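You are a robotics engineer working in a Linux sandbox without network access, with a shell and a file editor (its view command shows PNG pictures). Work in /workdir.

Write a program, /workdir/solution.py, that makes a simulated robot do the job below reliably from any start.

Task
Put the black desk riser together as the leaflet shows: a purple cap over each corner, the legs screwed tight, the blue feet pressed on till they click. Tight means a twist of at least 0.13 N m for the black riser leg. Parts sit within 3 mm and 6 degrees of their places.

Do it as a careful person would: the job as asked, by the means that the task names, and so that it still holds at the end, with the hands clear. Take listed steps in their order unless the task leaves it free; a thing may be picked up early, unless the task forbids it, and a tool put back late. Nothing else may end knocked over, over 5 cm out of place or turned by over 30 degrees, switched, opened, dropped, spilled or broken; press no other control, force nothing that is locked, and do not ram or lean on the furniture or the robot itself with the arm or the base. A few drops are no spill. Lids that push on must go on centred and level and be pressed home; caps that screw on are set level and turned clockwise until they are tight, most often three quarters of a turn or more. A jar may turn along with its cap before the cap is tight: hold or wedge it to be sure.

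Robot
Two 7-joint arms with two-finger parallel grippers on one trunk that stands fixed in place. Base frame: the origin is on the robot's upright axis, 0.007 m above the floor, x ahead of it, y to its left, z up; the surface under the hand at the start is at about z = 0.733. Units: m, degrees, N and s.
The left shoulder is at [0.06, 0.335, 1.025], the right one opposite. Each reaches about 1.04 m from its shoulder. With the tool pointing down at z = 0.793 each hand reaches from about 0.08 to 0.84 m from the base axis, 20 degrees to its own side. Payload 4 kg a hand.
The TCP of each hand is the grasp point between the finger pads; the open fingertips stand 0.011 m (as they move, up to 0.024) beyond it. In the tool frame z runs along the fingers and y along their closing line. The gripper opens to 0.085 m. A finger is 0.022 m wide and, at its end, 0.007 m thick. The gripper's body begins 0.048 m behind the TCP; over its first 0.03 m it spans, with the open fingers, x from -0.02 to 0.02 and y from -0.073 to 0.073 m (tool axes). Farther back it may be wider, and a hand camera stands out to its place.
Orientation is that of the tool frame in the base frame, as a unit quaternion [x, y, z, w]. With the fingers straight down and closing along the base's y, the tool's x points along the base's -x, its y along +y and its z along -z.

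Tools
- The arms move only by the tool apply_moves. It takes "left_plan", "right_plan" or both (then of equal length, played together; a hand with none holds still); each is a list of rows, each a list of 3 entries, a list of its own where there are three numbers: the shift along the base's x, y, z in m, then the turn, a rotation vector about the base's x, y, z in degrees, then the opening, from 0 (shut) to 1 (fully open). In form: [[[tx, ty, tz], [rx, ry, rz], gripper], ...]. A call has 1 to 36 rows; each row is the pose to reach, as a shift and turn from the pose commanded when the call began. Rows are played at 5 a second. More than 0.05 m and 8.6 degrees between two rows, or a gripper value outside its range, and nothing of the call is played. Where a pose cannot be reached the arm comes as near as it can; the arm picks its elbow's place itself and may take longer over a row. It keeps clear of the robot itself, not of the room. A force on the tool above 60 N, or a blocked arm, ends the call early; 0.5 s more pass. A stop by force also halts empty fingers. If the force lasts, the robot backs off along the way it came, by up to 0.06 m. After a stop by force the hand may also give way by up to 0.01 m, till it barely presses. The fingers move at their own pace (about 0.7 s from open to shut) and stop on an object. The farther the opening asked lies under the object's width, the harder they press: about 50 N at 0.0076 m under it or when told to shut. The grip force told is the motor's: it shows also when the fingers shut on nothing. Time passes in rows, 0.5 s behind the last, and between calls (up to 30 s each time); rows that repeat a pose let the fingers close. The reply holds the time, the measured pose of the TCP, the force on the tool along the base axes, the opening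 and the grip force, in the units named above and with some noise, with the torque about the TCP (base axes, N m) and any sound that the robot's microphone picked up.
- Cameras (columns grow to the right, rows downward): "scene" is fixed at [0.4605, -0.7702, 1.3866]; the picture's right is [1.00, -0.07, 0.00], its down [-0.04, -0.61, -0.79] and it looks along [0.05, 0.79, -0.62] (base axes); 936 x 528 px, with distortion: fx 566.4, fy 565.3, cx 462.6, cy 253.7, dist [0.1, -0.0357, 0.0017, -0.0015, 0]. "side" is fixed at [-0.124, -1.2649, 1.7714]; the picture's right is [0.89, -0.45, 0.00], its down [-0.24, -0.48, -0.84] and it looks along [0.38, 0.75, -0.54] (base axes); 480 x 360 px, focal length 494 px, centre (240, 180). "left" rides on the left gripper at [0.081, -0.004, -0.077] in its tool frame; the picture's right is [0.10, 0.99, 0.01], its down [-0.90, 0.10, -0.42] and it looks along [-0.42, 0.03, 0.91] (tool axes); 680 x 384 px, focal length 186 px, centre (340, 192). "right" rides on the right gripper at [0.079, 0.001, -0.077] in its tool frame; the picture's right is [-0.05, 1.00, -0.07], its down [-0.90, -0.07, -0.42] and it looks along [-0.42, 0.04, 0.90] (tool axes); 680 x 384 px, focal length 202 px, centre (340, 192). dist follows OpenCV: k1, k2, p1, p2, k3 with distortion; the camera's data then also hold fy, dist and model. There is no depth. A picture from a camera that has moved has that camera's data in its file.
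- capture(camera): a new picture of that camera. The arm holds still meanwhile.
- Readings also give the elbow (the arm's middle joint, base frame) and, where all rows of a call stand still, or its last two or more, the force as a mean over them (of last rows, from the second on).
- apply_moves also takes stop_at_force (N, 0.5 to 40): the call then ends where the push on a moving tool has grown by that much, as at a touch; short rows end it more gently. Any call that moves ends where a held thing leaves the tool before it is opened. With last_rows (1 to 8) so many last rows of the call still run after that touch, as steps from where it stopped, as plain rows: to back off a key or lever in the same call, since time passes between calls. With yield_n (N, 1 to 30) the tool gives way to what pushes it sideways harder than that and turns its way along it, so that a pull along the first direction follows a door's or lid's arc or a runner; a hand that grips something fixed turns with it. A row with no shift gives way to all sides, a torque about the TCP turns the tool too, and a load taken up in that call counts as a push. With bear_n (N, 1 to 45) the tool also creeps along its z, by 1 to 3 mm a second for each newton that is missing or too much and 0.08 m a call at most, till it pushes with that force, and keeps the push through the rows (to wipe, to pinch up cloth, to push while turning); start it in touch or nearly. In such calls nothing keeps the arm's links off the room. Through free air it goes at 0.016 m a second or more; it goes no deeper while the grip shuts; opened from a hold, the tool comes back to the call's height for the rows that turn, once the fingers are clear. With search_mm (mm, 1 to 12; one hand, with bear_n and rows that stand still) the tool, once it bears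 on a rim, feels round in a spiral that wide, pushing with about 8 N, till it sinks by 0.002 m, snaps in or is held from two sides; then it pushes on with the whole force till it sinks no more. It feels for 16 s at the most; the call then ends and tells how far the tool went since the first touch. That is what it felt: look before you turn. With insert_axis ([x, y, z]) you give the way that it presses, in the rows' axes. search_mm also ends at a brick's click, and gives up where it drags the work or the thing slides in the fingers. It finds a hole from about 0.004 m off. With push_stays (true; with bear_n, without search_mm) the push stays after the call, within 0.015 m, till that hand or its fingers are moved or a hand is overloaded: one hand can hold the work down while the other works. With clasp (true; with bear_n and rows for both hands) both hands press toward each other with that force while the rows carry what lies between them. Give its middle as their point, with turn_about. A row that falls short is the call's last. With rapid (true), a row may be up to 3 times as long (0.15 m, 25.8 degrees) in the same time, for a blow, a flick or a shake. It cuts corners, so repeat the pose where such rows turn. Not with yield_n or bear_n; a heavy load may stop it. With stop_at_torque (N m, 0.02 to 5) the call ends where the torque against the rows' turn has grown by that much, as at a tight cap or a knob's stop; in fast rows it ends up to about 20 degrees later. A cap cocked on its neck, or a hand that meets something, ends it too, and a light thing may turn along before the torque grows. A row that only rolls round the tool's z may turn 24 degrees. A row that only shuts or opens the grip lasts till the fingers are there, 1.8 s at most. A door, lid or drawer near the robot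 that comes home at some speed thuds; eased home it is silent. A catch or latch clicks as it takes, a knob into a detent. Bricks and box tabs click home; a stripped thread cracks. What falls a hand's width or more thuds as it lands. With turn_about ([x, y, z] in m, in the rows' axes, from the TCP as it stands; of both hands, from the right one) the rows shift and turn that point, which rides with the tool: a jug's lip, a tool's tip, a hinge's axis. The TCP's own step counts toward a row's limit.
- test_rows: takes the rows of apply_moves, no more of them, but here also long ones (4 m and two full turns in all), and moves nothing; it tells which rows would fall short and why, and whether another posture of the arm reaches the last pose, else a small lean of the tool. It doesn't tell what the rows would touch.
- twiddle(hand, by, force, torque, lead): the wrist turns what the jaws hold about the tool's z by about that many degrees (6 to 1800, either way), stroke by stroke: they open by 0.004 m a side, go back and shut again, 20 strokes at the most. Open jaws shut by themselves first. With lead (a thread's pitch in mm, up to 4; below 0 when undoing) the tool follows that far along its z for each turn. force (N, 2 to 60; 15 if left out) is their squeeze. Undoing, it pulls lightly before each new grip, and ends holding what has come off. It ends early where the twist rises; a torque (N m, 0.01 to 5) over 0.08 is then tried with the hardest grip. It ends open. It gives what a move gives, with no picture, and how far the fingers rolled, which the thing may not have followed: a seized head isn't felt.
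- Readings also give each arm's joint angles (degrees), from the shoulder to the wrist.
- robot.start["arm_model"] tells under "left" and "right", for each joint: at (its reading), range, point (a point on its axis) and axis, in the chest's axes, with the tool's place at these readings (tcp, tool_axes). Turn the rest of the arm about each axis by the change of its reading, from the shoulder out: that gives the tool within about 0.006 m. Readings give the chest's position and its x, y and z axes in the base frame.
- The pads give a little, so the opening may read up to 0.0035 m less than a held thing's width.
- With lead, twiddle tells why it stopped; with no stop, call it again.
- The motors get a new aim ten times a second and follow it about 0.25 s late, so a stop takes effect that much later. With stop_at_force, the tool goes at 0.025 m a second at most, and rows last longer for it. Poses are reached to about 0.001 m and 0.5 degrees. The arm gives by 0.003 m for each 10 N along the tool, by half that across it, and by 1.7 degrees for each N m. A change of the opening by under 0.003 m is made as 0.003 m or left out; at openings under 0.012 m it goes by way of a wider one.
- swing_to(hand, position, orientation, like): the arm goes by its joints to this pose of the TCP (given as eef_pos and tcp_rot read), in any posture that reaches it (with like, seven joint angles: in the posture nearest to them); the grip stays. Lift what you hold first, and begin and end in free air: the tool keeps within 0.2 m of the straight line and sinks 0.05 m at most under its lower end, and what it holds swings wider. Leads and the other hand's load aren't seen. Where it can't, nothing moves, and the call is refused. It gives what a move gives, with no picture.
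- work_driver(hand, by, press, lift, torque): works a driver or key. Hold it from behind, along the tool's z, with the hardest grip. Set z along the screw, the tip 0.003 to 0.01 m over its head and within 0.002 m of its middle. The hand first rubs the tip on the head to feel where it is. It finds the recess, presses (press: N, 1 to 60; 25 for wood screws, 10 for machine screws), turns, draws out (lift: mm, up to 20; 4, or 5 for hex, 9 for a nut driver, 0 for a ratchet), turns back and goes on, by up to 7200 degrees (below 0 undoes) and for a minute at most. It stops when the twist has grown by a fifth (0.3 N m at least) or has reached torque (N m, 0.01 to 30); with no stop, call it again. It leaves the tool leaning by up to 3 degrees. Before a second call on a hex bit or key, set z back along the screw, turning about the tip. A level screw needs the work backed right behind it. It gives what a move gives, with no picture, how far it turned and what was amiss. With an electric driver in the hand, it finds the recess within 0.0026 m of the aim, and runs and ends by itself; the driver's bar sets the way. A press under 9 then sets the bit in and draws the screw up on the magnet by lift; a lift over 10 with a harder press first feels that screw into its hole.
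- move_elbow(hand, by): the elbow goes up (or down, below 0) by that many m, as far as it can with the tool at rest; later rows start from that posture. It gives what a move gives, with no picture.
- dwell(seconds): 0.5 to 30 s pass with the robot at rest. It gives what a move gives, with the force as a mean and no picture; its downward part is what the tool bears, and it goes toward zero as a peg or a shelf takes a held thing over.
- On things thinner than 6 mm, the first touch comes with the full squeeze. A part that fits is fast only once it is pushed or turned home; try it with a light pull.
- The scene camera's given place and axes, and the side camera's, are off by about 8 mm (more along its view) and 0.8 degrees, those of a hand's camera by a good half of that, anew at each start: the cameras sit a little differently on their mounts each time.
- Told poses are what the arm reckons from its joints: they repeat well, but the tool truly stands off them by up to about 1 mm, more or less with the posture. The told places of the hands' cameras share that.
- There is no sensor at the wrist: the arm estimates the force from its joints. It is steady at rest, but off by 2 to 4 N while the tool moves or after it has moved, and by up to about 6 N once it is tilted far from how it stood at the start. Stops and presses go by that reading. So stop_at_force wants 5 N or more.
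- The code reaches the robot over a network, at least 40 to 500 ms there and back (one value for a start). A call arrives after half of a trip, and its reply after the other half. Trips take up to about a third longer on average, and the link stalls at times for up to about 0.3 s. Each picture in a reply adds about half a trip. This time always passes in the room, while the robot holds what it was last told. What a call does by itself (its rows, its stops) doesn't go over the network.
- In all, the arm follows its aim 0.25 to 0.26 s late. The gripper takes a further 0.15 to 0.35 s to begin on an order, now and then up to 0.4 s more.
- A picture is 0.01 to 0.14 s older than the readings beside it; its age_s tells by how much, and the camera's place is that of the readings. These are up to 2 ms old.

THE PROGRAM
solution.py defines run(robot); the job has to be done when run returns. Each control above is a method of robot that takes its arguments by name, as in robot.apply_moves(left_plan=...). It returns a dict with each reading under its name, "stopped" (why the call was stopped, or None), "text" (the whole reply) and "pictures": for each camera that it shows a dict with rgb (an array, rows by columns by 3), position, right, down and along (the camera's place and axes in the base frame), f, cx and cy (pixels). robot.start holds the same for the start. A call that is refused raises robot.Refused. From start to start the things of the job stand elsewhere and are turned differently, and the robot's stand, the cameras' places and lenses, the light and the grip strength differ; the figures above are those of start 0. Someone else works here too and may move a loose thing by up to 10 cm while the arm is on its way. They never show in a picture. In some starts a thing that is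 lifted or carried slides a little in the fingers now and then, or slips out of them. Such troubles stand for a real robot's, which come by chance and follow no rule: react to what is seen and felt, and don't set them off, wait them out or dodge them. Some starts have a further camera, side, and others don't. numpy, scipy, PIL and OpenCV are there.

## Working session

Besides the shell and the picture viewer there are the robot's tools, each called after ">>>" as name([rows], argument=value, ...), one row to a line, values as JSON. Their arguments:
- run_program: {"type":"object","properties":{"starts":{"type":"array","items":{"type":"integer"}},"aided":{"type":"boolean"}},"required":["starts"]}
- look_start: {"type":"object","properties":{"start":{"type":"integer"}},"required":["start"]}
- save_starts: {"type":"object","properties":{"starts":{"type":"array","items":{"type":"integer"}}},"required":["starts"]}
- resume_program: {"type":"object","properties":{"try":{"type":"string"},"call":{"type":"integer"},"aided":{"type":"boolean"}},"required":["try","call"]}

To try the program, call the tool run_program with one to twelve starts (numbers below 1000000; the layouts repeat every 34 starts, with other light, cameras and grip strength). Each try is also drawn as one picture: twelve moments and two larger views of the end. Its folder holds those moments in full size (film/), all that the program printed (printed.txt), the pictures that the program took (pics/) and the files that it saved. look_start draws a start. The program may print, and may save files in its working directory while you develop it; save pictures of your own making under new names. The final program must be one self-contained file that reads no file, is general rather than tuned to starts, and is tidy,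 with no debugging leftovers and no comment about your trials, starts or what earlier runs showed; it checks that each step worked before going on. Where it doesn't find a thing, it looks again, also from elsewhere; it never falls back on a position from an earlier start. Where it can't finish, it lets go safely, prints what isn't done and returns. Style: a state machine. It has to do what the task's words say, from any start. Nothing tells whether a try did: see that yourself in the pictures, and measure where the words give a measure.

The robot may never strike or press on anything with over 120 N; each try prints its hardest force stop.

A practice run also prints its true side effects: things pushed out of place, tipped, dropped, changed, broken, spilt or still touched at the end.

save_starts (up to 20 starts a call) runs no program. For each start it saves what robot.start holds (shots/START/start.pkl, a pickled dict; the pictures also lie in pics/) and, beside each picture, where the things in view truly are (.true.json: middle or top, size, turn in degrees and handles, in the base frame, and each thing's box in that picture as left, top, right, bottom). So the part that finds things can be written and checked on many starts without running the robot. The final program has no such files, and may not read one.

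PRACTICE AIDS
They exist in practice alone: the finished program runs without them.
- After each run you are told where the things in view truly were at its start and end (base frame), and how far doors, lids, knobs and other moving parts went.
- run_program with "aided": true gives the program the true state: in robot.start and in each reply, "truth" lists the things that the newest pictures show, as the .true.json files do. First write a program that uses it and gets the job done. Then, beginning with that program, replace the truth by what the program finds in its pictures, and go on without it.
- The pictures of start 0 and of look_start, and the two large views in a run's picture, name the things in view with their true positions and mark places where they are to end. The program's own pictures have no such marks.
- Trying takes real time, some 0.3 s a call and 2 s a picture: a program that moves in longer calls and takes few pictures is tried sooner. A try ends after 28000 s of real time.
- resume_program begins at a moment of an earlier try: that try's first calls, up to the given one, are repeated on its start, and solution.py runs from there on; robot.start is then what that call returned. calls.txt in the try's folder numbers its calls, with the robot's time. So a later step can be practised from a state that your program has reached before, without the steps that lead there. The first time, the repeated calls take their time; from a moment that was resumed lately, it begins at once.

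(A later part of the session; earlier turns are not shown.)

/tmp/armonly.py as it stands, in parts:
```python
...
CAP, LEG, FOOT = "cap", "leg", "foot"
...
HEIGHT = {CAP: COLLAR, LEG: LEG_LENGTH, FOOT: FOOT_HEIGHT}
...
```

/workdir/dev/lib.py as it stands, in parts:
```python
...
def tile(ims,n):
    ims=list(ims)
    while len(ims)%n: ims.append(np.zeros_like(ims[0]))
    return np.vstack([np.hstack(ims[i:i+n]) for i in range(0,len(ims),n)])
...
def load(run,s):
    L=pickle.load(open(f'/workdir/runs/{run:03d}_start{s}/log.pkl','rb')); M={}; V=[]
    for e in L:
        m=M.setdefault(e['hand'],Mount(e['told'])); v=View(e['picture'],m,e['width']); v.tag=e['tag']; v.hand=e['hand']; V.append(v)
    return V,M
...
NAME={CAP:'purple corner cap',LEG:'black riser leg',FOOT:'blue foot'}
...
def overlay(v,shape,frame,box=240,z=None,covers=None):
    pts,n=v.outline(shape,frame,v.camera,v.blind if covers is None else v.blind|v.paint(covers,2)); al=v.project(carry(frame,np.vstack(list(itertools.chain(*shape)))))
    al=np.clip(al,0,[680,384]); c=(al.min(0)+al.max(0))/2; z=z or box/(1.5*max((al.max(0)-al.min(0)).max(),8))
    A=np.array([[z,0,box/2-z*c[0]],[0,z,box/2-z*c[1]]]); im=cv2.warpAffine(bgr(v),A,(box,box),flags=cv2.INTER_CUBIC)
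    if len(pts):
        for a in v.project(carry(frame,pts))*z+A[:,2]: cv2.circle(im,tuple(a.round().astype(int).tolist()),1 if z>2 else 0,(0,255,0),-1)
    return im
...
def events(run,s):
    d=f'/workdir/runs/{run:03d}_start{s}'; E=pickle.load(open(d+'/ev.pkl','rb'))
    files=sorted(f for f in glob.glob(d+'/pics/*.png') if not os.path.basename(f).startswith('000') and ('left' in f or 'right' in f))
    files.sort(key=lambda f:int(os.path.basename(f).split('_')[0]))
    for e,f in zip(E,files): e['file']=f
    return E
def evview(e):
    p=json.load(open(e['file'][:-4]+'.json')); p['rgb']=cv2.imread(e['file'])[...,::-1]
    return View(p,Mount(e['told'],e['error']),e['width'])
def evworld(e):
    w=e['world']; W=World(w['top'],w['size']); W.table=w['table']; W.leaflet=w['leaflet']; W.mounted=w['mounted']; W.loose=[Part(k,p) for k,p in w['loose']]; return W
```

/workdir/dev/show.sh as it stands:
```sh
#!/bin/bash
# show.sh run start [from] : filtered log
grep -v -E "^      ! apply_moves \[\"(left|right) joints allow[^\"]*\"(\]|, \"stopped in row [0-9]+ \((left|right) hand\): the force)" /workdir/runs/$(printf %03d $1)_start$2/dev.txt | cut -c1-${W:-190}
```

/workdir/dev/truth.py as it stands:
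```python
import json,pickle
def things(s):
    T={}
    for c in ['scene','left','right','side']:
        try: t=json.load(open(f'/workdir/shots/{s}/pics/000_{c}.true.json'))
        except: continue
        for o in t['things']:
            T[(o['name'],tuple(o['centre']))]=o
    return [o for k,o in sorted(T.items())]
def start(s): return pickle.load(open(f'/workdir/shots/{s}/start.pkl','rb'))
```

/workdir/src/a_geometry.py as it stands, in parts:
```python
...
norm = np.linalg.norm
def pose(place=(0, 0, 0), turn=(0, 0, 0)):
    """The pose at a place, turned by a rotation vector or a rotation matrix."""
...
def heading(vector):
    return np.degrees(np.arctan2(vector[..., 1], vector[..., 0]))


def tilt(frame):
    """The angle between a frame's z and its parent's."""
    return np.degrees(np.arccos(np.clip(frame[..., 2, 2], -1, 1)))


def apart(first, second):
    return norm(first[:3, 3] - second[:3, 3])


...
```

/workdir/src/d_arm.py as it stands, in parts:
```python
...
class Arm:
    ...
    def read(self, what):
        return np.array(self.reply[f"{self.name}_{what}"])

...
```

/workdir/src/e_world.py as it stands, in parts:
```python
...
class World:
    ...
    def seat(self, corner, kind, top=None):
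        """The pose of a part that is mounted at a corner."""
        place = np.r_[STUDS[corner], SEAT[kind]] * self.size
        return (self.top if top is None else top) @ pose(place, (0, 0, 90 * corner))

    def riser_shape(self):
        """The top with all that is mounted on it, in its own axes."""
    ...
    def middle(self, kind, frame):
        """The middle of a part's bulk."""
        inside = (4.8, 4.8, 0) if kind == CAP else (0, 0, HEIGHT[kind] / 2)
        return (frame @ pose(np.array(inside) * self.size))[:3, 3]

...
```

```bash
cd /workdir && dev/show.sh 16 0 | grep -E "stroke|^screw|pushed" | sed 's/    stroke //' | head -42; echo; dev/show.sh 16 12 | grep -E "stroke|^screw|pushed|TROUBLE|!" | sed 's/    stroke //' | cut -c1-170 | head -70
```

```text
screw leg call 206 t 353 real 329
right lean 0 n 15 sq 2.0 grip 18 push 12.8 idle 0.3 lag 7.6 off [ 0.4 -0.9] T 0.08 F[-1.5 -0.8] ([(0.752, 114.0, 0)], [([0.522, -0.029], -90.0)])
right lean 1 n 15 sq 3.2 grip 20 push 11.9 idle 1.9 lag 7.0 off [ 0.2 -0.6] T 0.03 F[-1.  -1.3] ([(0.751, -102.0, 0)], [([0.522, -0.028], -90.0)])
right lean 0 n 15 sq 5.1 grip 30 push 18.2 idle -0.5 lag 10.0 off [ 0.3 -0.1] T 0.10 F[-3.1 -1. ] ([(0.751, 42.0, 0)], [([0.522, -0.028], -90.0)])
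right lean 1 n 15 sq 8.2 grip 49 push 26.5 idle -0.3 lag 16.5 off [1.6 1.3] T 0.04 F[-2.7 -0.1] ([(0.75, -179.0, 0)], [([0.522, -0.029], -90.0)])
right lean 1 n 15 sq 8.2 grip 50 push 30.5 idle -0.2 lag 18.2 off [1.1 1.2] T -0.04 F[-8.4  0.6] ([(0.749, -45.0, 0)], [([0.522, -0.029], -90.0)])
right lean 0 n 15 sq 8.2 grip 50 push 18.9 idle 1.6 lag 12.3 off [ 0.6 -0.3] T 0.24 F[-3.5 -1.6] ([(0.749, 130.0, 0)], [([0.522, -0.029], -90.0)])
right lean 0 n 15 sq 8.2 grip 50 push 12.4 idle 0.1 lag 6.9 off [-0.1 -0. ] T 0.26 F[-2.9 -1.6] ([(0.749, 128.0, 0)], [([0.522, -0.028], -90.0)])
screw leg call 286 t 502 real 524
left lean 0 n 15 sq 2.0 grip 18 push 13.2 idle -0.3 lag 5.7 off [-0.5 -0.7] T 0.11 F[-5.3  0.9] ([(0.752, 155.0, 0)], [([0.523, -0.028], -91.0)])
left lean 0 n 15 sq 3.2 grip 19 push 12.8 idle 0.3 lag 6.0 off [0.5 0.4] T -0.03 F[-2.6  1.3] ([(0.751, -61.0, 0)], [([0.522, -0.028], -90.0)])
left lean 0 n 15 sq 5.1 grip 29 push 17.4 idle -0.5 lag 8.5 off [0.2 0. ] T 0.09 F[-5.5  4.6] ([(0.751, 83.0, 0)], [([0.522, -0.028], -90.0)])
left lean 0 n 15 sq 8.2 grip 50 push 34.0 idle -0.1 lag 16.0 off [0.9 0. ] T -0.07 F[-4.2  7. ] ([(0.75, -136.0, 0)], [([0.522, -0.028], -90.0)])
left lean 1 n 15 sq 8.2 grip 50 push 29.7 idle -0.9 lag 14.7 off [-0.4 -0.7] T -0.08 F[-8.8  3.8] ([(0.749, -3.0, 0)], [([0.522, -0.028], -90.0)])
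left lean 0 n 15 sq 8.2 grip 50 push 23.1 idle -0.7 lag 9.5 off [0.6 0.4] T 0.16 F[-4.6  4.4] ([(0.749, 174.0, 0)], [([0.522, -0.028], -90.0)])
left lean 0 n 15 sq 8.2 grip 50 push 9.7 idle 1.8 lag 6.3 off [0.4 0. ] T 0.14 F[-4.3  1.8] ([(0.749, 167.0, 0)], [([0.523, -0.028], -91.0)])
left lean 0 n 15 sq 8.2 grip 50 push 12.8 idle -0.1 lag 6.3 off [0.2 0. ] T 0.21 F[-4.2  2.1] ([(0.749, 167.0, 0)], [([0.523, -0.028], -91.0)])
screw leg call 372 t 667 real 762
left lean 0 n 15 sq 2.0 grip 20 push 10.1 idle 2.2 lag 7.1 off [-0.5 -0.3] T -0.06 F[-4.4  2.6] ([(0.752, 109.0, 0)], [([0.523, -0.029], -90.0)])
left lean 0 n 15 sq 3.2 grip 20 push 11.3 idle 1.4 lag 8.0 off [-1.1 -0.2] T -0.09 F[-3.8  2.7] ([(0.751, -118.0, 0)], [([0.523, -0.029], -90.0)])
left lean 0 n 15 sq 5.1 grip 31 push 19.7 idle -0.8 lag 12.5 off [ 0.5 -1.1] T 0.06 F[-1.9  2.8] ([(0.751, 25.0, 0)], [([0.523, -0.029], -90.0)])
left lean 1 n 15 sq 8.2 grip 50 push 27.9 idle 0.1 lag 18.6 off [-0.2 -1.1] T -0.02 F[-5.8  5.7] ([(0.75, 161.0, 0)], [([0.523, -0.03], -90.0)])
left lean 1 n 15 sq 8.2 grip 50 push 26.8 idle -0.3 lag 19.6 off [-0.9 -1. ] T -0.08 F[-4.2  6.4] ([(0.749, -63.0, 0)], [([0.523, -0.03], -90.0)])
left lean 0 n 15 sq 8.2 grip 50 push 17.1 idle -0.3 lag 10.9 off [-0.5 -0.9] T 0.30 F[-5.2  2.5] ([(0.749, 133.0, 0)], [([0.523, -0.029], -91.0)])
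left lean 0 n 15 sq 8.2 grip 50 push 13.2 idle -1.2 lag 7.8 off [-0.  -0.1] T 0.08 F[-5.4  2. ] ([(0.749, 128.0, 0)], [([0.523, -0.029], -90.0)])
screw leg call 453 t 827 real 985
left lean 0 n 15 sq 2.0 grip 19 push 11.2 idle -0.5 lag 7.0 off [-0.5 -0.9] T 0.06 F[-4.3  1.3] ([(0.752, -107.0, 0)], [([0.523, -0.029], -90.0)])
left lean 0 n 15 sq 3.2 grip 20 push 14.1 idle -1.0 lag 7.8 off [-0.3 -0.7] T -0.09 F[-3.5 -0.2] ([(0.751, 37.0, 0)], [([0.523, -0.029], -90.0)])
left lean 0 n 15 sq 5.1 grip 30 push 17.7 idle 0.1 lag 10.7 off [ 0.2 -0.6] T 0.00 F[-5.1  1.1] ([(0.751, -180.0, 0)], [([0.523, -0.029], -90.0)])
left lean 1 n 15 sq 8.2 grip 50 push 25.3 idle 0.7 lag 18.1 off [0.6 0. ] T 0.05 F[-5.4  5.4] ([(0.75, -43.0, 0)], [([0.523, -0.029], -90.0)])
left lean 1 n 15 sq 8.2 grip 49 push 28.3 idle 1.5 lag 18.8 off [ 0.5 -0.4] T 0.01 F[-6.6  2.2] ([(0.749, 93.0, 0)], [([0.523, -0.029], -90.0)])
left lean 1 n 15 sq 8.2 grip 50 push 17.3 idle 0.1 lag 11.0 off [ 0.8 -0.6] T 0.01 F[-3.9  0.4] ([(0.749, -75.0, 0)], [([0.524, -0.028], -90.0)])
left lean 0 n 15 sq 8.2 grip 50 push 12.0 idle -0.1 lag 8.1 off [2.4 1.5] T 0.04 F[-2.8  1.8] ([(0.749, -78.0, 0)], [([0.523, -0.028], -90.0)])
    pushed True F [-8.4  3.5 24.2] lag 14.8 gap 0.6
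    pushed True F [-5.1  1.3 15.2] lag 6.7 gap 0.7
    pushed True F [-6.  -3.  28.1] lag 17.5 gap -0.3
    pushed True F [-4.4 -2.9 25. ] lag 11.0 gap 0.7

screw leg call 202 t 374 real 351
left lean 1 n 15 sq 2.0 grip 14 push 23.1 idle 1.2 lag 17.3 off [-0.1 -0.7] T 0.03 F[-6.5  1.4] ([(0.748, -133.0, 0)], [([0.698, 0.153], -78.0)])
left lean 0 n 15 sq 3.2 grip 31 push 25.8 idle -0.2 lag 19.4 off [ 0.2 -0.7] T -0.03 F[-7.8  2.6] ([(0.748, 3.0, 0)], [([0.698, 0.152], -78.0)])
left lean 0 n 15 sq 3.2 grip 29 push 25.5 idle 1.2 lag 19.8 off [-0.5 -1.7] T 0.13 F[-8.6  1.8] ([(0.747, 139.0, 0)], [([0.699, 0.153], -78.0)])
left lean 0 n 15 sq 3.2 grip 31 push 24.0 idle 2.5 lag 19.8 off [ 0.3 -0.4] T -0.11 F[-7.2  2. ] ([(0.746, -85.0, 0)], [([0.698, 0.152], -79.0)])
left lean 0 n 15 sq 3.2 grip 32 push 26.7 idle 0.7 lag 19.9 off [-0.4 -1.5] T 0.03 F[-8.8  1.5] ([(0.746, 51.0, 0)], [([0.699, 0.153], -78.0)])
left lean 0 n 15 sq 3.2 grip 30 push 25.5 idle 0.9 lag 19.4 off [-0.  -0.5] T -0.12 F[-8.9  2.8] ([(0.745, -173.0, 0)], [([0.699, 0.153], -78.0)])
left lean 0 n 15 sq 3.2 grip 30 push 23.7 idle 2.0 lag 19.3 off [-0.4 -1.1] T 0.07 F[-8.2  2.8] ([(0.745, -37.0, 0)], [([0.699, 0.153], -78.0)])
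left lean 0 n 15 sq 3.2 grip 30 push 18.7 idle 0.2 lag 14.0 off [-0.9 -0.9] T 0.52 F[-6.3  1.8] ([(0.744, -93.0, 0)], [([0.7, 0.153], -79.0)])
left lean 0 n 15 sq 3.2 grip 29 push 16.5 idle 0.4 lag 13.2 off [-0.9 -0.5] T 0.61 F[-6.7  2.9] ([(0.744, -95.0, 0)], [([0.7, 0.153], -79.0)])
left lean 0 n 15 sq 3.2 grip 31 push 19.1 idle 1.9 lag 14.3 off [-3.1 -2.5] T 0.54 F[-10.2  -0.5] ([(0.744, -97.0, 0)], [([0.704, 0.155], -79.0)])
      ! apply_moves ['stopped in row 15 (left hand): the held thing left the tool; the commanded pose is now the measured one']
left lean 0 n 15 sq 3.2 grip 0 push 0.0 idle 2.6 lag 0.0 off [0. 0.] T 0.07 F[-0.3 -0.4] ([(0.744, -115.0, 0)], [([0.729, 0.111], -97.0)])
left lean 0 n 15 sq 3.2 grip 0 push 0.9 idle 1.8 lag 1.3 off [1.3 1.2] T 0.01 F[1.1 0.2] ([], [([0.741, 0.1], -92.0)])
left lean 0 n 15 sq 3.2 grip 0 push 0.3 idle 1.7 lag 0.7 off [0.1 0.3] T 0.11 F[ 0.8 -2.6] ([], [([0.741, 0.1], -92.0)])
   TROUBLE Trouble('the top is not where it was')
screw leg call 324 t 640 real 712
right lean 31 n 11 sq 2.0 grip 21 push 19.5 idle -0.4 lag 19.9 off [1.6 0.7] T 0.43 F[-7.9 -5.5] ([(0.749, 73.0, 0)], [([0.742, 0.099], -91.0)])
right lean 31 n 11 sq 3.2 grip 29 push 19.3 idle -1.0 lag 20.0 off [1.3 0.9] T 0.25 F[-7.1 -4.6] ([(0.748, -7.0, 0)], [([0.742, 0.1], -91.0)])
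right lean 31 n 11 sq 5.1 grip 53 push 21.3 idle -1.4 lag 20.4 off [0.4 0.8] T 0.35 F[-6.8 -4.7] ([(0.748, -87.0, 0)], [([0.742, 0.1], -91.0)])
right lean 30 n 11 sq 8.2 grip 64 push 23.3 idle -1.0 lag 20.9 off [0.5 0.8] T 0.27 F[-9.5 -4.8] ([(0.748, -166.0, 0)], [([0.743, 0.099], -91.0)])
right lean 30 n 11 sq 12.0 grip 88 push 18.8 idle -0.2 lag 19.9 off [0.3 0.9] T 0.51 F[-8.4 -4.8] ([(0.748, 113.0, 0)], [([0.743, 0.1], -91.0)])
right lean 31 n 11 sq 12.0 grip 82 push 22.2 idle -1.5 lag 20.2 off [1.4 1.2] T 0.27 F[-8.3 -4.5] ([(0.747, 34.0, 0)], [([0.743, 0.1], -91.0)])
right lean 30 n 11 sq 12.0 grip 84 push 22.0 idle -1.0 lag 20.5 off [0.2 1.4] T 0.38 F[-8.4 -4.6] ([(0.747, -46.0, 0)], [([0.743, 0.1], -91.0)])
right lean 30 n 11 sq 12.0 grip 88 push 23.3 idle -0.7 lag 20.2 off [0.4 1.2] T 0.52 F[-9.3 -6.7] ([(0.747, -126.0, 0)], [([0.743, 0.1], -91.0)])
right lean 30 n 11 sq 12.0 grip 87 push 21.3 idle -0.7 lag 20.3 off [0.4 1.4] T 0.33 F[-8.2 -5.1] ([(0.747, 153.0, 0)], [([0.743, 0.1], -91.0)])
right lean 31 n 11 sq 12.0 grip 88 push 22.2 idle -1.2 lag 20.3 off [0.5 1.2] T 0.37 F[-8.1 -4.8] ([(0.747, 74.0, 0)], [([0.743, 0.1], -91.0)])
right lean 30 n 11 sq 12.0 grip 87 push 23.1 idle -1.1 lag 20.0 off [0.4 1. ] T 0.33 F[-8.6 -5.7] ([(0.746, -6.0, 0)], [([0.743, 0.1], -91.0)])
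right lean 30 n 11 sq 12.0 grip 88 push 22.1 idle -1.4 lag 20.2 off [0.4 1.1] T 0.28 F[-9.9 -5.3] ([(0.746, -86.0, 0)], [([0.743, 0.1], -91.0)])
right lean 30 n 11 sq 12.0 grip 87 push 21.8 idle -1.1 lag 20.2 off [-0.   1.4] T 0.40 F[-8.8 -5.2] ([(0.746, -166.0, 0)], [([0.743, 0.1], -91.0)])
right lean 30 n 11 sq 12.0 grip 88 push 22.3 idle -0.6 lag 20.4 off [-0.2  1.3] T 0.50 F[-8.4 -5.3] ([(0.746, 114.0, 0)], [([0.743, 0.1], -91.0)])
right lean 31 n 11 sq 12.0 grip 80 push 22.0 idle -0.6 lag 20.1 off [1.3 1.2] T 0.37 F[-7.1 -6.3] ([(0.746, 35.0, 0)], [([0.743, 0.1], -91.0)])
right lean 30 n 11 sq 12.0 grip 86 push 22.6 idle -1.1 lag 20.4 off [0.4 1.3] T 0.19 F[-9.1 -5.6] ([(0.745, -46.0, 0)], [([0.743, 0.1], -91.0)])
right lean 31 n 11 sq 12.0 grip 88 push 21.5 idle -0.3 lag 20.8 off [0.6 0.6] T 0.37 F[-7.5 -5.9] ([(0.745, -125.0, 0)], [([0.743, 0.1], -91.0)])
right lean 30 n 11 sq 12.0 grip 88 push 21.5 idle 0.0 lag 20.5 off [0.2 0.5] T 0.38 F[-9.5 -6.4] ([(0.745, 155.0, 0)], [([0.743, 0.1], -91.0)])
right lean 30 n 11 sq 12.0 grip 88 push 21.7 idle -1.3 lag 20.1 off [0.6 0.9] T 0.19 F[-8.  -4.5] ([(0.745, 75.0, 0)], [([0.743, 0.1], -91.0)])
right lean 30 n 11 sq 12.0 grip 88 push 22.4 idle -0.5 lag 20.6 off [0.3 0.9] T 0.26 F[-8.7 -3.9] ([(0.744, -5.0, 0)], [([0.744, 0.099], -91.0)])
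right lean 31 n 11 sq 12.0 grip 88 push 18.9 idle -0.1 lag 20.6 off [5.1 4.6] T 1.45 F[ 0.1 -3.4] ([(0.744, -76.0, 0)], [([0.793, 0.119], -114.0)])
right lean 31 n 11 sq 12.0 grip 82 push 20.5 idle -0.8 lag 20.0 off [5.5 1.8] T 0.98 F[-2.9 -2.9] ([(0.744, -112.0, 0)], [([0.877, 0.1], -149.0)])
right lean 31 n 11 sq 12.0 grip 88 push 21.6 idle -1.8 lag 20.4 off [4.6 2.3] T 1.24 F[-2.9 -4.8] ([(0.744, -135.0, 0)], [([0.912, 0.072], -169.0)])
right lean 31 n 11 sq 12.0 grip 88 push 16.7 idle 2.7 lag 19.7 off [4.6 0.2] T 1.44 F[-3.1 -5.5] ([(0.744, -153.0, 0)], [([0.927, 0.048], 179.0)])
right lean 31 n 11 sq 12.0 grip 88 push 16.1 idle 1.7 lag 20.2 off [ 6.6 -1.2] T 1.00 F[ 0.8 -3.5] ([(0.744, -156.0, 0)], [([0.924, 0.046], 177.0)])
right lean 31 n 11 sq 12.0 grip 78 push 22.7 idle -1.5 lag 22.3 off [ 6.4 -1.7] T 0.96 F[ 0.4 -4.8] ([(0.744, -158.0, 0)], [([0.925, 0.045], 176.0)])
right lean 31 n 11 sq 12.0 grip 88 push 19.4 idle -0.2 lag 21.9 off [ 6.3 -2.1] T 0.89 F[-0.7 -5.1] ([(0.744, -159.0, 0)], [([0.924, 0.044], 176.0)])
right lean 31 n 11 sq 12.0 grip 77 push 20.4 idle -0.8 lag 21.8 off [ 5.7 -2.2] T 0.83 F[-2.4 -5.9] ([(0.744, -161.0, 0)], [([0.925, 0.043], 175.0)])
right lean 31 n 11 sq 12.0 grip 88 push 22.7 idle -0.9 lag 21.6 off [ 6.  -3.1] T 0.90 F[-4.2 -7. ] ([(0.744, -162.0, 0)], [([0.925, 0.043], 175.0)])
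right lean 31 n 11 sq 12.0 grip 77 push 21.7 idle -0.7 lag 21.5 off [ 5.2 -3.1] T 1.04 F[-4.7 -6.6] ([(0.744, -163.0, 0)], [([0.925, 0.042], 175.0)])
right lean 31 n 11 sq 12.0 grip 74 push 19.7 idle 1.2 lag 21.7 off [ 5.8 -4.4] T 0.87 F[-5.2 -7.7] ([(0.744, -164.0, 0)], [([0.924, 0.042], 175.0)])
right lean 31 n 11 sq 12.0 grip 88 push 20.8 idle -1.0 lag 21.6 off [ 5.3 -2.5] T 1.12 F[-3.1 -6.8] ([(0.744, -166.0, 0)], [([0.924, 0.041], 174.0)])
right lean 31 n 11 sq 12.0 grip 83 push 20.9 idle -0.8 lag 21.7 off [ 5.1 -2.3] T 1.23 F[-3.6 -7.8] ([(0.744, -168.0, 0)], [([0.924, 0.039], 173.0)])
right lean 31 n 11 sq 12.0 grip 84 push 21.0 idle -0.6 lag 21.6 off [ 6.4 -4.9] T 0.94 F[-2.7 -8. ] ([(0.744, -169.0, 0)], [([0.922, 0.039], 173.0)])
right lean 31 n 11 sq 12.0 grip 69 push 20.0 idle 0.4 lag 21.6 off [ 6.1 -5.6] T 0.88 F[-4.6 -7.6] ([(0.744, -174.0, 0)], [([0.923, 0.029], 168.0)])
      ! apply_moves ['stopped in row 9 (right hand): the held thing left the tool; the commanded pose is now the measured one']
right lean 31 n 11 sq 12.0 grip 0 push 0.5 idle -0.5 lag 0.0 off [0. 0.] T 0.22 F[-1.6 -0.4] ([(0.744, -169.0, 0)], [([0.92, 0.024], 174.0)])
      ! apply_moves ['stopped in row 5 (right hand): the held thing left the tool; the commanded pose is now the measured one']
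right lean 31 n 11 sq 12.0 grip 0 push 0.7 idle 0.5 lag 0.0 off [0. 0.] T 0.11 F[-1.5 -0.1] ([(0.744, -168.0, 0)], [([0.922, 0.024], 175.0)])
      ! apply_moves ['stopped in row 8 (right hand): the held thing left the tool; the commanded pose is now the measured one']
right lean 31 n 11 sq 12.0 grip 0 push 1.9 idle -1.1 lag 0.0 off [0. 0.] T 0.28 F[-2.1 -0.5] ([(0.744, -169.0, 0)], [([0.909, 0.025], 173.0)])
   TROUBLE Trouble('the leg is not between the fingers')
   TROUBLE Trouble('no hand can turn the leg')
   TROUBLE Trouble('no hand can turn the leg')
   TROUBLE Trouble('no hand can turn the leg')
   TROUBLE Trouble('no hand can turn the leg')
   TROUBLE Trouble('no hand can turn the leg')
   TROUBLE Trouble('no hand can turn the leg')
```

```bash
cd /workdir && dev/show.sh 16 3 | grep -E "stroke|^screw" | sed 's/    stroke //' | cut -c1-170 | head -10; dev/show.sh 16 3 | grep -E "held|gap|TROUBLE|^pick_up|plan|width" | cut -c1-150 | sed -n 16,110p
```

```text
screw leg call 179 t 327 real 304
right lean 0 n 15 sq 2.0 grip 21 push 19.7 idle -0.8 lag 11.7 off [-0.3 -0.4] T 0.02 F[-7.2 -3.5] ([(0.766, -104.0, 0)], [([0.522, -0.062], -102.0)])
right lean 0 n 15 sq 3.2 grip 17 push 16.9 idle -1.8 lag 9.0 off [ 0.1 -0.1] T 0.08 F[-4.7 -0.6] ([(0.766, 40.0, 0)], [([0.522, -0.062], -102.0)])
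right lean 1 n 15 sq 5.1 grip 32 push 31.5 idle -2.2 lag 17.3 off [0.6 0.7] T -0.05 F[-7.7  2.4] ([(0.765, 178.0, 0)], [([0.522, -0.062], -102.0)])
right lean 0 n 15 sq 5.1 grip 33 push 35.9 idle -2.9 lag 18.6 off [ 0.9 -0.1] T 0.02 F[-9.9 -2.5] ([(0.764, -47.0, 0)], [([0.522, -0.062], -102.0)])
right lean 0 n 15 sq 5.1 grip 33 push 33.2 idle -0.2 lag 18.3 off [0.8 0.5] T -0.02 F[-7.4 -1.2] ([(0.764, 90.0, 0)], [([0.522, -0.062], -102.0)])
right lean 1 n 15 sq 5.1 grip 32 push 31.9 idle -1.4 lag 16.7 off [ 0.3 -0.6] T -0.08 F[-6.8 -1.2] ([(0.763, -135.0, 0)], [([0.522, -0.062], -102.0)])
right lean 0 n 15 sq 5.1 grip 33 push 30.4 idle -0.2 lag 18.5 off [0.8 0.4] T -0.07 F[-8.1  0.5] ([(0.763, 2.0, 0)], [([0.522, -0.062], -102.0)])
right lean 0 n 15 sq 5.1 grip 32 push 17.4 idle -2.1 lag 10.2 off [0.7 0.6] T 0.38 F[-2.5  0.6] ([(0.762, -103.0, 0)], [([0.522, -0.062], -102.0)])
right lean 0 n 15 sq 5.1 grip 32 push 15.7 idle -2.1 lag 9.0 off [ 0.2 -1.6] T 0.42 F[-5.1 -3.7] ([(0.762, -105.0, 0)], [([0.523, -0.06], -102.0)])
    plan 0.4 left corner 0 pitch 10 pick [693.5  14.5  79.2  80.3] place [694.8  -7.5  66.5 -46.2]
pick_up cap call 136 t 251 real 230
    width 28.3 of 27.5 80.9 [ 14.3  68.2  34.2  35.9 -16.9  85.2 -67.1]
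    held q0.88 [-0.5 -0.4 -0.2] [ 0.1 -0.3  0.1] err [ 0.7 -0.   1.4] tilt 0/1 yaw -0
    gap 1.1 off [ 0.7 -0.1] F [-1.   1.6  0.3]
    plan -0.0 right corner 0 pitch 0 pick [390.6  -0.   40.   58.2] place [544.4  -0.   56.3 -72.3]
pick_up leg call 163 t 302 real 276
    width 18.8 of 18.9 80.6 [ -3.7  16.9  -5.9 112.5   2.4  50.8  56.5]
    held q0.73 [-0.6 -0.6 -0.1] [ 0.3 -0.3 -0. ] err [ 0.1  0.3 -1.5] tilt 0/0
    gap 3.2 off [ 1.2 -0. ] F [-1.1  1.5 -1.2]
    plan 0.0 right corner 2 pitch 0 pick [414.3  -0.   42.1   7.5] place [604.8  -0.   64.1 -42. ]
pick_up leg call 254 t 477 real 512
    width 19.3 of 18.9 80.7 [ 27.2  24.   48.  109.3 -20.9  55.9  30.1]
    held q0.80 [-0.3  0.8 -0.1] [-0.4 -0.1  0. ] err [ 0.6 -0.1 -0.5] tilt 0/0
    gap 3.7 off [-1. -0.] F [ 0.8  0.3 -0.5]
    plan -0.0 right corner 3 pitch 0 pick [468.7  -0.   47.3  -4.7] place [424.2  -0.   44.1  -7.9]
pick_up leg call 346 t 666 real 802
    width 19.3 of 18.9 80.8 [ 19.1  26.8  21.8  97.8 -11.2  57.8   7.2]
    held q0.74 [ 0.3  0.6 -0. ] [-0.1  0.2 -0. ] err [ 0.8  0.4 -1.2] tilt 0/0
    gap 35.0 off [-0.7 -0.2] F [ 0.5 -1.6 -3.4]
    held q0.78 [-0.2  0.  -0.2] [ 0.1 -0.  -0. ] err [ 0.2  0.8 -0.8] tilt 0/1
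    gap 35.3 off [-0.7  0.3] F [ 0.8  0.4 -3.8]
    held q0.78 [ 3.5 -0.6  0.1] [ 0.4  2.  -0. ] err [ 2.3  1.1 -1. ] tilt 2/0
    gap 34.8 off [1.5 0.7] F [-0.3  0.6 -2.4]
    held q0.76 [-0.1  0.4  0.1] [-0.2 -0.1 -0. ] err [ 1.7  0.7 -1.3] tilt 0/3
    gap 35.3 off [-1.3 -1.2] F [-0.1  0.3 -3.9]
    held q0.83 [-0.5  0.2  0. ] [-0.1 -0.2 -0. ] err [ 1.5  0.7 -2. ] tilt 0/2
    gap 35.8 off [ 1.6 -2.1] F [-0.5 -0.8 -2.2]
    held q0.74 [ 0.4  0.1 -0. ] [-0.1  0.2  0. ] err [ 2.2  0.3 -1.6] tilt 1/2
    gap 34.9 off [-0.8  0.9] F [ 0.8  2.7 -0.5]
    held q0.73 [-0.  -0.2  0. ] [ 0.2  0.  -0. ] err [ 2.   0.9 -0.9] tilt 0/2
    gap 34.9 off [4.5 0.1] F [-0.2 -1.4 -1.9]
    held q0.77 [-0.  0. -0.] [ 0.  0. -0.] err [ 1.4  0.5 -2. ] tilt 0/2
   TROUBLE Trouble('the leg does not go on')
    held q0.59 [ 0.1  0.4 -0.1] [-0.3  0.1  0. ] err [-0.1  2.3 -0.9] tilt 0/2
    plan -0.0 right corner 3 pitch 0 pick [511.5  -0.   52.1 -35.3] place [413.5  -0.   43.1 -12.8]
pick_up leg call 419 t 769 real 943
    width 18.8 of 18.9 80.5 [ 46.8  31.1  19.3  89.6 -11.2  61.2 -24.8]
    held q0.75 [-0.8  1.  -0. ] [-0.2 -0.4 -0. ] err [ 0.3  0.5 -1.2] tilt 0/1
    gap 3.5 off [1.  0.1] F [-0.5  1.1 -1.2]
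    plan 0.0 right corner 1 pitch 0 pick [486.9  -0.   49.1   5.7] place [679.1  -0.   77.  -50.1]
pick_up leg call 510 t 958 real 1237
    width 18.8 of 18.9 80.8 [-3.6 28.3  4.2 93.5 -2.4 58.1  8.6]
    held q0.71 [-6.5 -0.1  0.9] [ 0.2 -4.  -0. ] err [-2.2  1.8  0.6] tilt 4/0
    gap 35.1 off [-1.5 -0.6] F [ 0.6  1.2 -2.7]
    held q0.64 [-0.1 -0.3 -0.1] [0.1 0.  0. ] err [-2.2  1.7 -0.3] tilt 0/4
    gap 35.0 off [1. 0.] F [ 2.   1.8 -3.3]
    held q0.67 [6.4 1.1 0.2] [-0.4  3.  -0. ] err [ 1.6  0.3 -0.1] tilt 3/4
    gap 36.0 off [ 3.2 -0.2] F [ 0.   1.9 -3.4]
    held q0.69 [-0.  -0.2 -0. ] [ 0.1 -0.   0. ] err [ 0.8 -0.1  0.4] tilt 1/1
    gap 5.3 off [-2.4  1.9] F [ 2.3  0.6 -0.5]
    plan -0.6 left corner 1 pitch 0 pick [406.6  -0.   29.5  64.7] place [650.9  -0.   73.5  11.5]
pick_up foot call 620 t 1170 real 1582
    width 25.5 of 25.3 80.6 [ 40.6  31.    9.3 114.3  -8.3  35.  -55.8]
    held q0.95 [-0.3 -0.3 -3.9] [ 0.1 -1.1  0. ] err [ 1.5 -0.2  0.8] tilt 1/0
    gap 2.9 off [-0.3  0.2] F [-1.2  1.5  0.4]
    pushed True F [-5.8  5.  21. ] lag 14.6 gap 1.5
    plan -0.4 left corner 3 pitch 10 pick [686.8  -1.1  61.1  -6.1] place [580.9   8.1  55.7  46.3]
pick_up foot call 647 t 1214 real 1654
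    width 25.5 of 25.3 80.8 [ 9.5 64.8  2.  40.1 -2.9 65.5  6.8]
    held q0.91 [-0.3  0.  -0.3] [-0.  -0.1 -0. ] err [ 0.1  0.4 -0.9] tilt 0/0
    gap 36.1 off [ 0.4 -0.2] F [-1.   2.   0.8]
    held q0.89 [ 0.  0. -0.] [-0.  0. -0.] err [ 0.3  0.4 -0.8] tilt 1/1
    gap 35.8 off [ 0.1 -0.2] F [-0.1  2.1 -1.2]
    held q0.89 [-0.1  0.  -0.1] [-0. -0. -0.] err [-0.   0.1 -0.6] tilt 0/0
    gap 35.0 off [ 2.  -0.6] F [-0.5  1.3 -0.6]
    held q0.88 [-0.3  0.  -0.3] [ 0. -0. -0.] err [-0.   0.9 -1. ] tilt 0/1
    gap 1.0 off [-2.5  0.9] F [-1.1  2.5  0.7]
    pushed True F [-5.4  9.  22.5] lag 14.7 gap -0.3
    plan -0.6 right corner 0 pitch 0 pick [494.5  -0.   41.3   2.8] place [520.3  -0.   56.2  56.7]
pick_up foot call 695 t 1289 real 1765
    width 25.5 of 25.3 80.9 [ 2.3 38.6  8.7 95.2 -7.  46.4  9.4]
    held q0.92 [-0.2  0.  -0.2] [-0.  -0.1  0. ] err [ 0.2  0.4 -0.5] tilt 0/0
    gap 1.8 off [-0.1  0.5] F [-1.1  1.3  0.7]
    pushed True F [-6.9 -1.  19.8] lag 10.9 gap 0.7
    plan -0.6 right corner 2 pitch 0 pick [513.8  -0.   43.7  14.1] place [604.6  -0.   66.4  27.1]
pick_up foot call 717 t 1326 real 1819
    width 25.5 of 25.3 80.7 [-9.8 40.8  7.9 90.5 -6.8 49.1 20.4]
      ! apply_moves ['heard: thud', 'stopped in row 10 (right hand): the held thing left the tool; the commanded pose is now the measured one']
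   TROUBLE Trouble('the right arm was stopped in row 10 (right hand): the held thing left the tool; the commanded pose is now the measured one')
    plan 24.8 left corner None pitch 130 pick [643.3  69.8  38.6 102.1] place [721.5  30.3 104.1 -50.2]
   TROUBLE Trouble('there is no clear way for the hand')
    plan 24.8 left corner None pitch 130 pick [643.4  69.7  38.6 102. ] place [721.6  30.4 104.1 -50.2]
   TROUBLE Trouble('there is no clear way for the hand')
    plan 24.9 left corner None pitch 130 pick [643.6  69.7  38.7 101.9] place [721.8  30.4 104.2 -50.2]
   TROUBLE Trouble('there is no clear way for the hand')
    plan 24.9 left corner None pitch 130 pick [643.5  69.7  38.6 102. ] place [721.6  30.4 104.1 -50.2]
   TROUBLE Trouble('there is no clear way for the hand')
    plan 24.9 left corner None pitch 130 pick [643.5  69.7  38.6 102. ] place [721.5  30.4 104.1 -50.2]
   TROUBLE Trouble('there is no clear way for the hand')
    plan 24.8 left corner None pitch 130 pick [643.5  69.7  38.6 102. ] place [721.4  30.3 104.  -50.2]
   TROUBLE Trouble('there is no clear way for the hand')
```

```bash
cd /workdir && dev/show.sh 16 16 | grep -E "stroke|^screw" | sed 's/    stroke //' | cut -c1-170 | head -9; dev/show.sh 16 16 | grep -E "held|TROUBLE|plan|recognise|!|hollow" | cut -c1-150 | grep -v "plan -0"
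```

```text
screw leg call 210 t 343 real 324
left lean 0 n 15 sq 2.0 grip 21 push 18.3 idle 0.1 lag 14.7 off [-0.3 -0.6] T 0.20 F[-5.2  2.8] ([(0.765, -26.0, 0)], [([0.54, 0.129], -73.0)])
left lean 0 n 15 sq 3.2 grip 22 push 20.0 idle 0.0 lag 15.6 off [-0.5 -0.9] T 0.10 F[-5.8  4. ] ([(0.764, 107.0, 0)], [([0.541, 0.129], -73.0)])
left lean 0 n 15 sq 5.1 grip 33 push 24.0 idle -0.8 lag 19.3 off [ 0.6 -0.1] T 0.12 F[-5.5  3.6] ([(0.764, -117.0, 0)], [([0.541, 0.129], -73.0)])
left lean 1 n 15 sq 5.1 grip 33 push 24.3 idle 0.2 lag 19.0 off [ 0.2 -0.7] T 0.16 F[-6.   5.4] ([(0.763, 19.0, 0)], [([0.541, 0.129], -73.0)])
left lean 0 n 15 sq 5.1 grip 34 push 23.7 idle 0.8 lag 19.0 off [-0.3 -0.8] T 0.07 F[-6.8  5.5] ([(0.762, 155.0, 0)], [([0.541, 0.129], -73.0)])
left lean 0 n 15 sq 5.1 grip 33 push 23.5 idle 0.5 lag 17.5 off [0.5 0.3] T 0.35 F[-3.4  3. ] ([(0.762, -59.0, 0)], [([0.54, 0.129], -73.0)])
left lean 0 n 15 sq 5.1 grip 33 push 13.2 idle 1.1 lag 10.9 off [-0.3 -0.6] T 0.36 F[-4.5  2.3] ([(0.762, -69.0, 0)], [([0.541, 0.129], -73.0)])
left lean 0 n 15 sq 5.1 grip 33 push 12.8 idle 1.0 lag 10.4 off [0.7 0.1] T 0.23 F[-5.   2.7] ([(0.762, -69.0, 0)], [([0.54, 0.129], -73.0)])
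    recognise q0.86 [267.9 448.2 751.2] tilt 12 err [0.2 0.4 0.2] tilt 12/12 yaw 0
    plan 0.8 right corner 2 pitch 10 pick [696.7  11.1  52.8  37.1] place [653.1  10.8  61.1  75.2]
   TROUBLE Trouble('there is no clear way for the hand')
    recognise q0.93 [340.6 141.5 757.8] tilt 2 err [-0.2 -0.4 -0.3] tilt 2/0 yaw -1
    plan 0.0 left corner 2 pitch 10 pick [394.8  -4.   37.   20.3] place [449.5   2.5  44.7  -8.1]
    held q0.92 [-0.1  0.7 -0. ] [-0.5 -0.6 -0.1] err [ 0.7  0.5 -0.4] tilt 1/1 yaw 0
    recognise q0.91 [449.  562.7 757.7] tilt 1 err [ 0.2  0.5 -0.2] tilt 1/0 yaw 0
    recognise q0.87 [268.  448.  751.2] tilt 11 err [0.2 0.2 0.1] tilt 11/12 yaw 1
    plan 1.0 left corner 1 pitch 10 pick [273.4  31.2  21.3  31.9] place [558.6   8.6  56.1 -40.6]
    held q0.97 [-0.1 -0.6 -0. ] [0.  0.  0.1] err [ 0.1 -0.1  0.4] tilt 0/0 yaw -0
    recognise q0.92 [522.9 586.1 758.1] tilt 0 err [ 0.1 -0.1  0.1] tilt 0/0 yaw -0
    plan 0.4 left corner 0 pitch 10 pick [ 498.7   14.6   36.6 -107. ] place [ 635.1   10.7   56.8 -110.6]
    held q0.93 [ 0.4 -0.   0.2] [ 0.1 -0.4  0.1] err [-0.  -0.6 -0.1] tilt 1/1 yaw 0
    recognise q0.86 [606.9 406.1 757.9] tilt 0 err [ 0.2  0.4 -0.1] tilt 0/0 yaw 0
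    held q0.73 [0.4 0.1 0.3] [ 0.1  0.2 -0.3] err [0.5 0.  0.3] tilt 0/1 yaw 0
    recognise q0.97 [ 513.6 -112.7  755.2] tilt 0 err [ 0.6  0.3 -0.8] tilt 0/0
    held q0.85 [-0.4 -0.2 -0.1] [ 0.  -0.2 -0. ] err [ 0.1  0.4 -1.3] tilt 0/0
    recognise q0.97 [ 579.7 -104.8  755.6] tilt 0 err [ 0.7  0.2 -0.4] tilt 0/0
    plan 0.2 left corner 1 pitch 10 pick [651.8  -6.8  62.9 -40.2] place [507.5 -11.4  46.6 -63.2]
    held q0.89 [-0.   0.5  0.2] [-0.3 -0.1 -0. ] err [ 0.3 -0.3 -0.7] tilt 0/0
    recognise q0.96 [ 531.  -188.6  754.7] tilt 0 err [ 0.   0.4 -1.3] tilt 0/0
    plan 0.0 right corner 3 pitch 0 pick [511.3  -0.   51.6 -17.3] place [571.8  -0.   59.6  10.5]
    held q0.93 [-0.  -0.2  0.3] [-0.  -0.1 -0. ] err [-0.  -0.7 -0.8] tilt 0/0
    recognise q0.95 [ 589.2 -190.3  755.2] tilt 0 err [ 0.2 -0.3 -0.8] tilt 0/0
    plan 0.1 right corner 2 pitch 0 pick [564.7  -0.   58.  -15.3] place [689.9  -0.   79.5 -24.7]
   TROUBLE Trouble('there is no clear way for the hand')
    held q0.90 [-0.3 -1.   0.3] [ 0.1 -0.3 -0. ] err [ 0.6 -0.  -0.5] tilt 0/0
    recognise q0.91 [299.6 370.  759. ] tilt 90 err [0.5 0.1 0.1] tilt 90/88
    hollow 1.38
    plan 6.6 right corner 0 pitch 60 pick [694.8 -30.8  67.8 -92.1] place [674.2 -59.2  84.5  62.7]
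   TROUBLE Trouble('there is no clear way for the hand')
    recognise q0.98 [370.5 -60.2 745.8] tilt 0 err [ 0.5 -0.2 -1.1] tilt 0/0
    hollow 0.05
    held q0.96 [-0.1 -0.4 -0.1] [ 0.1 -0.   0. ] err [-0.5  0.  -0.8] tilt 0/0
      ! apply_moves ['heard: snap']
    recognise q0.98 [ 492.9 -237.9  754.7] tilt 0 err [-0.1  0.1 -1.2] tilt 0/0
    hollow 0.04
   TROUBLE Trouble('there is no clear way for the hand')
   TROUBLE Trouble('there is no clear way for the hand')
   TROUBLE Trouble('there is no clear way for the hand')
   TROUBLE Trouble('there is no clear way for the hand')
   TROUBLE Trouble('there is no clear way for the hand')
```

```bash
cd /workdir && cat > /tmp/b.py <<'E'
exec(open('/workdir/dev/lib.py').read())
np.set_printoptions(precision=1)
run,s=int(sys.argv[1]),int(sys.argv[2])
E=events(run,s); T=pickle.load(open(f'/workdir/runs/{run:03d}_start{s}/trace.pkl','rb'))
for e in E:
    if e['state']!='align': continue
    v=evview(e); W=evworld(e); kind=e['part'][0]; P=v.tool@e['held']
    c=(P@pose(np.array((4.8,4.8,3) if kind==CAP else (0,0,HEIGHT[kind]/2))*W.size))[:3,3]
    o=min((o for o in e['truth'] if o['name']==NAME[kind]),key=lambda o:norm(c-o['centre']))
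    t=next((t for t in T if t['call']>e['call'] and 'stop_at_force' in t['args']))
    h=e['hand']; tool=pose(t[h+'_eef_pos'],Rotation.from_quat(t[h+'_tcp_rot']).as_matrix())
    k=np.argmin([apart(W.seat(k,kind),P) for k in range(4)])
    under=[o for o in e['truth'] if o['name']==NAME[LEG if kind==FOOT else CAP] and norm(np.array(o['centre'][:2])-W.seat(k,kind)[:2,3])<.015 and kind!=CAP]
    ue=''
    if under: ue=(W.middle(LEG if kind==FOOT else CAP,W.seat(k,kind))[:2]-under[0]['centre'][:2])*1000
    print(e['call'],kind,'true-exp (tool)',v.tool[:3,:3].T@(o['centre']-c)*1000,'tilt %.0f/%s'%(tilt(P),o['tilt']),'stop',((tool@e['held'])-W.seat(k,kind))[:3,3]*1000,t[h+'_ft_force'],'seat err',ue)
E
python3 /tmp/b.py 16 3
```

```text
68 cap true-exp (tool) [-0.5 -0.5  0.1] tilt 0/1 stop [ 0.7 -0.6  0. ] [-0.7, -0.4, -1.1] seat err 
90 cap true-exp (tool) [-0.9 -0.   0.7] tilt 0/1 stop [ 0.3 -1.8  1.4] [0.6, 2.8, 0.6] seat err 
114 cap true-exp (tool) [-0.5 -0.8 -0.1] tilt 0/0 stop [ 0.2 -0.2  0.3] [3.6, 2.7, 0.9] seat err 
142 cap true-exp (tool) [-0.8  0.4  1.2] tilt 0/1 stop [-0.  -0.6  0.9] [-1.0, 1.6, 0.3] seat err 
169 leg true-exp (tool) [-0.1 -0.  -1.6] tilt 0/0 stop [ 0.5 -0.7  3. ] [-1.1, 1.5, -1.2] seat err [ 1.1 -0. ]
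258 leg true-exp (tool) [-0.8  0.2 -0.7] tilt 0/0 stop [-1.   0.7  3.4] [0.8, 0.3, -0.5] seat err [-0.3  1.5]
350 leg true-exp (tool) [-0.8  0.7 -1.2] tilt 0/0 stop [-0.7  0.5 12.8] [-0.4, 1.1, -0.6] seat err 
356 leg true-exp (tool) [-0.6  0.9 -1. ] tilt 0/1 stop [ 2.2 -0.3 12.8] [-0.8, 1.5, -0.2] seat err 
362 leg true-exp (tool) [-0.9  0.1 -0.9] tilt 0/0 stop [-1.9 -0.6 13.2] [0.4, 0.1, -2.5] seat err 
368 leg true-exp (tool) [-1.9  0.3 -1.1] tilt 0/3 stop [-1.5 -0.4 12.9] [1.3, 1.1, -0.8] seat err 
374 leg true-exp (tool) [-1.9  0.4 -1.9] tilt 0/2 stop [ 2.3 -1.2 12.7] [-0.8, 0.9, -1.6] seat err 
380 leg true-exp (tool) [-2.1 -0.4 -1.6] tilt 0/2 stop [-0.6  1.5 12.8] [1.3, 2.6, -0.1] seat err 
386 leg true-exp (tool) [-2.2  0.2 -0.8] tilt 0/2 stop [ 4.2  0.9 12.8] [1.3, -0.7, -2.4] seat err 
392 leg true-exp (tool) [-1.6  0.1 -1.9] tilt 0/2 stop [-4.6 -1.4 12.8] [0.9, 0.4, -0.9] seat err 
402 leg true-exp (tool) [-2.3 -0.4 -1. ] tilt 0/2 stop [ -12.6 -124.6   -4.2] [-0.4, 0.6, 2.6] seat err [0.4 0.7]
423 leg true-exp (tool) [-0.8  1.2 -1.2] tilt 0/1 stop [2.1 0.7 3.3] [-0.5, 1.1, -1.2] seat err [-0.2  1.1]
514 leg true-exp (tool) [0.2 1.1 1.7] tilt 0/0 stop [ 5.1 -2.6 15.3] [2.4, 1.2, -1.3] seat err [-0.1  0.7]
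520 leg true-exp (tool) [ 2.5  0.9 -0.2] tilt 0/4 stop [ 0.1  0.2 14. ] [1.9, 1.1, -0.3] seat err [-1.3  0.4]
526 leg true-exp (tool) [ 1.9  1.3 -0.2] tilt 0/4 stop [-4.3  1.6  7.9] [0.9, 3.1, -2.0] seat err [-1.4  0.5]
532 leg true-exp (tool) [-0.8  0.1  0.3] tilt 1/1 stop [-2.3  1.5  5.2] [2.3, 0.6, -0.5] seat err [-1.   1.2]
624 foot true-exp (tool) [-1.6 -0.1 -3.1] tilt 0/0 stop [ 0.1 -0.3 -1.1] [-1.2, 1.5, 0.4] seat err [0.8 0.5]
652 foot true-exp (tool) [-0.2  0.4 -1.1] tilt 0/0 stop [ 0.8  0.2 17.3] [-1.7, 1.6, 2.3] seat err [ 0.2 -0.4]
658 foot true-exp (tool) [-0.   0.5 -0.8] tilt 1/1 stop [ 0.1 -0.2 17.6] [-1.5, 1.0, -0.7] seat err [ 0.7 -0.4]
664 foot true-exp (tool) [ 0.1  0.1 -0.6] tilt 0/0 stop [ 2.5 -1.  19. ] [-1.7, 1.9, 1.6] seat err [ 0.5 -0.6]
670 foot true-exp (tool) [ 0.2  0.9 -1.3] tilt 0/1 stop [-2.1  1.   0.7] [-1.1, 2.5, 0.7] seat err [ 0.5 -0.4]
700 foot true-exp (tool) [-0.7 -0.1 -0.7] tilt 0/0 stop [-0.3  0.6  1.7] [-1.1, 1.3, 0.7] seat err [0.5 0.4]
```

```bash
cd /workdir && dev/show.sh 16 3 | awk '/screw leg call 2[0-9][0-9]/,/insert leg call 35/' | grep -E "stroke|top moved|seat|verify|align" | cut -c1-170; cat > /tmp/a.py <<'E'
exec(open('/workdir/dev/lib.py').read())
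ims=[]
E=events(16,3)
for e in E:
    if e['call'] in(356,658):
        v=evview(e); W=evworld(e)
        ims.append(overlay(v,W.riser_shape(),W.top,box=800,z=1.6))
        print([(o['name'][-3:],o['centre'],o['yaw'],o.get('tilt')) for o in e['truth']],W.top[:3,3],heading(W.top[:3,0]))
cv2.imwrite('/tmp/a.png',tile(ims,2)[80:720])
E
python3 /tmp/a.py
```

```text
    stroke left lean 0 n 15 sq 2.0 grip 21 push 20.8 idle 0.7 lag 10.7 off [-1.1 -1.1] T 0.06 F[-4.5  1.6] ([(0.766, 137.0, 0)], [([0.523, -0.057], -103.0)])
    stroke left lean 1 n 15 sq 3.2 grip 18 push 18.1 idle -0.8 lag 8.2 off [-0.1  0.6] T 0.09 F[-5.2  5.1] ([(0.766, -80.0, 0)], [([0.523, -0.057], -103.0)])
    stroke left lean 0 n 15 sq 5.1 grip 33 push 27.9 idle 3.6 lag 16.3 off [0.4 1.1] T 0.18 F[-6.1  7.1] ([(0.765, 59.0, 0)], [([0.523, -0.057], -103.0)])
    stroke left lean 0 n 15 sq 5.1 grip 33 push 31.8 idle 0.1 lag 16.7 off [0.4 0.9] T 0.04 F[-6.1  8.9] ([(0.764, -166.0, 0)], [([0.523, -0.057], -103.0)])
    stroke left lean 1 n 15 sq 5.1 grip 32 push 33.8 idle -0.5 lag 17.1 off [0.1 0.7] T -0.11 F[-5.4  8. ] ([(0.764, -29.0, 0)], [([0.523, -0.057], -102.0)])
    stroke left lean 1 n 15 sq 5.1 grip 32 push 29.2 idle 0.7 lag 15.6 off [0.5 0.6] T 0.17 F[-4.7  7.1] ([(0.763, 106.0, 0)], [([0.523, -0.058], -102.0)])
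    stroke left lean 1 n 15 sq 5.1 grip 33 push 31.9 idle 1.8 lag 17.1 off [-0.1  0.3] T -0.18 F[-4.   7.9] ([(0.763, -118.0, 0)], [([0.523, -0.058], -102.0)])
    stroke left lean 0 n 15 sq 5.1 grip 35 push 17.1 idle 0.4 lag 8.8 off [1.6 1.7] T 0.35 F[-3.4  8. ] ([(0.762, 140.0, 0)], [([0.521, -0.057], -102.0)])
    stroke left lean 1 n 15 sq 5.1 grip 33 push 15.4 idle -0.1 lag 8.2 off [4.4 0.2] T 0.24 F[2.7 3.7] ([(0.762, 136.0, 0)], [([0.508, -0.064], -106.0)])
verify leg call 330 t 636 real 777
    top moved [-5.5 -3.7  0.1] -0.5
    seat err [ 1.8 -0.2  0.6] tilt 0/0
align leg call 349 t 672 real 810
    top moved [ 0.   0.6 -0.1] 0.3
[('top', [0.508, -0.064, 0.759], -106.0, 0), ('cap', [0.619, 0.038, 0.762], -16.0, 0), ('cap', [0.548, -0.208, 0.762], -106.0, 0), ('cap', [0.469, 0.08, 0.762], 73.0, 0), ('cap', [0.399, -0.166, 0.762], 165.0, 0), ('leg', [0.42, -0.167, 0.856], -73.0, 1), ('oot', [0.791, 0.208, 0.759], 146.0, 0), ('leg', [0.524, -0.381, 0.814], 95.0, 0), ('oot', [0.391, 0.106, 0.759], -8.0, 0), ('leg', [0.544, -0.202, 0.82], -108.0, 0), ('oot', [0.551, -0.359, 0.768], -41.0, 0), ('leg', [0.472, 0.074, 0.82], 136.0, 0), ('oot', [0.555, -0.459, 0.768], 109.0, 0), ('ard', [0.455, -0.356, 0.757], -90.0, 0), ('let', [0.772, -0.125, 0.88], -99.0, 0), ('ard', [0.547, 0.294, 0.762], -98.0, 0)] [ 0.5177 -0.0615  0.7598] -102.31716303695397
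[('top', [0.502, -0.064, 0.759], -107.0, 0), ('cap', [0.615, 0.034, 0.762], -18.0, 0), ('cap', [0.538, -0.209, 0.762], -107.0, 0), ('cap', [0.466, 0.081, 0.762], 72.0, 0), ('cap', [0.39, -0.163, 0.762], 163.0, 0), ('leg', [0.396, -0.159, 0.82], 160.0, 0), ('oot', [0.397, -0.16, 0.907], 144.0, 1), ('leg', [0.608, 0.032, 0.82], -144.0, 0), ('oot', [0.608, 0.032, 0.871], -55.0, 0), ('leg', [0.534, -0.203, 0.82], -110.0, 0), ('oot', [0.551, -0.359, 0.768], -41.0, 0), ('leg', [0.469, 0.075, 0.82], 134.0, 0), ('oot', [0.555, -0.459, 0.768], 109.0, 0), ('ard', [0.455, -0.356, 0.757], -90.0, 0), ('let', [0.772, -0.125, 0.88], -99.0, 0)] [ 0.5026 -0.0636  0.7591] -107.29980582317098
```

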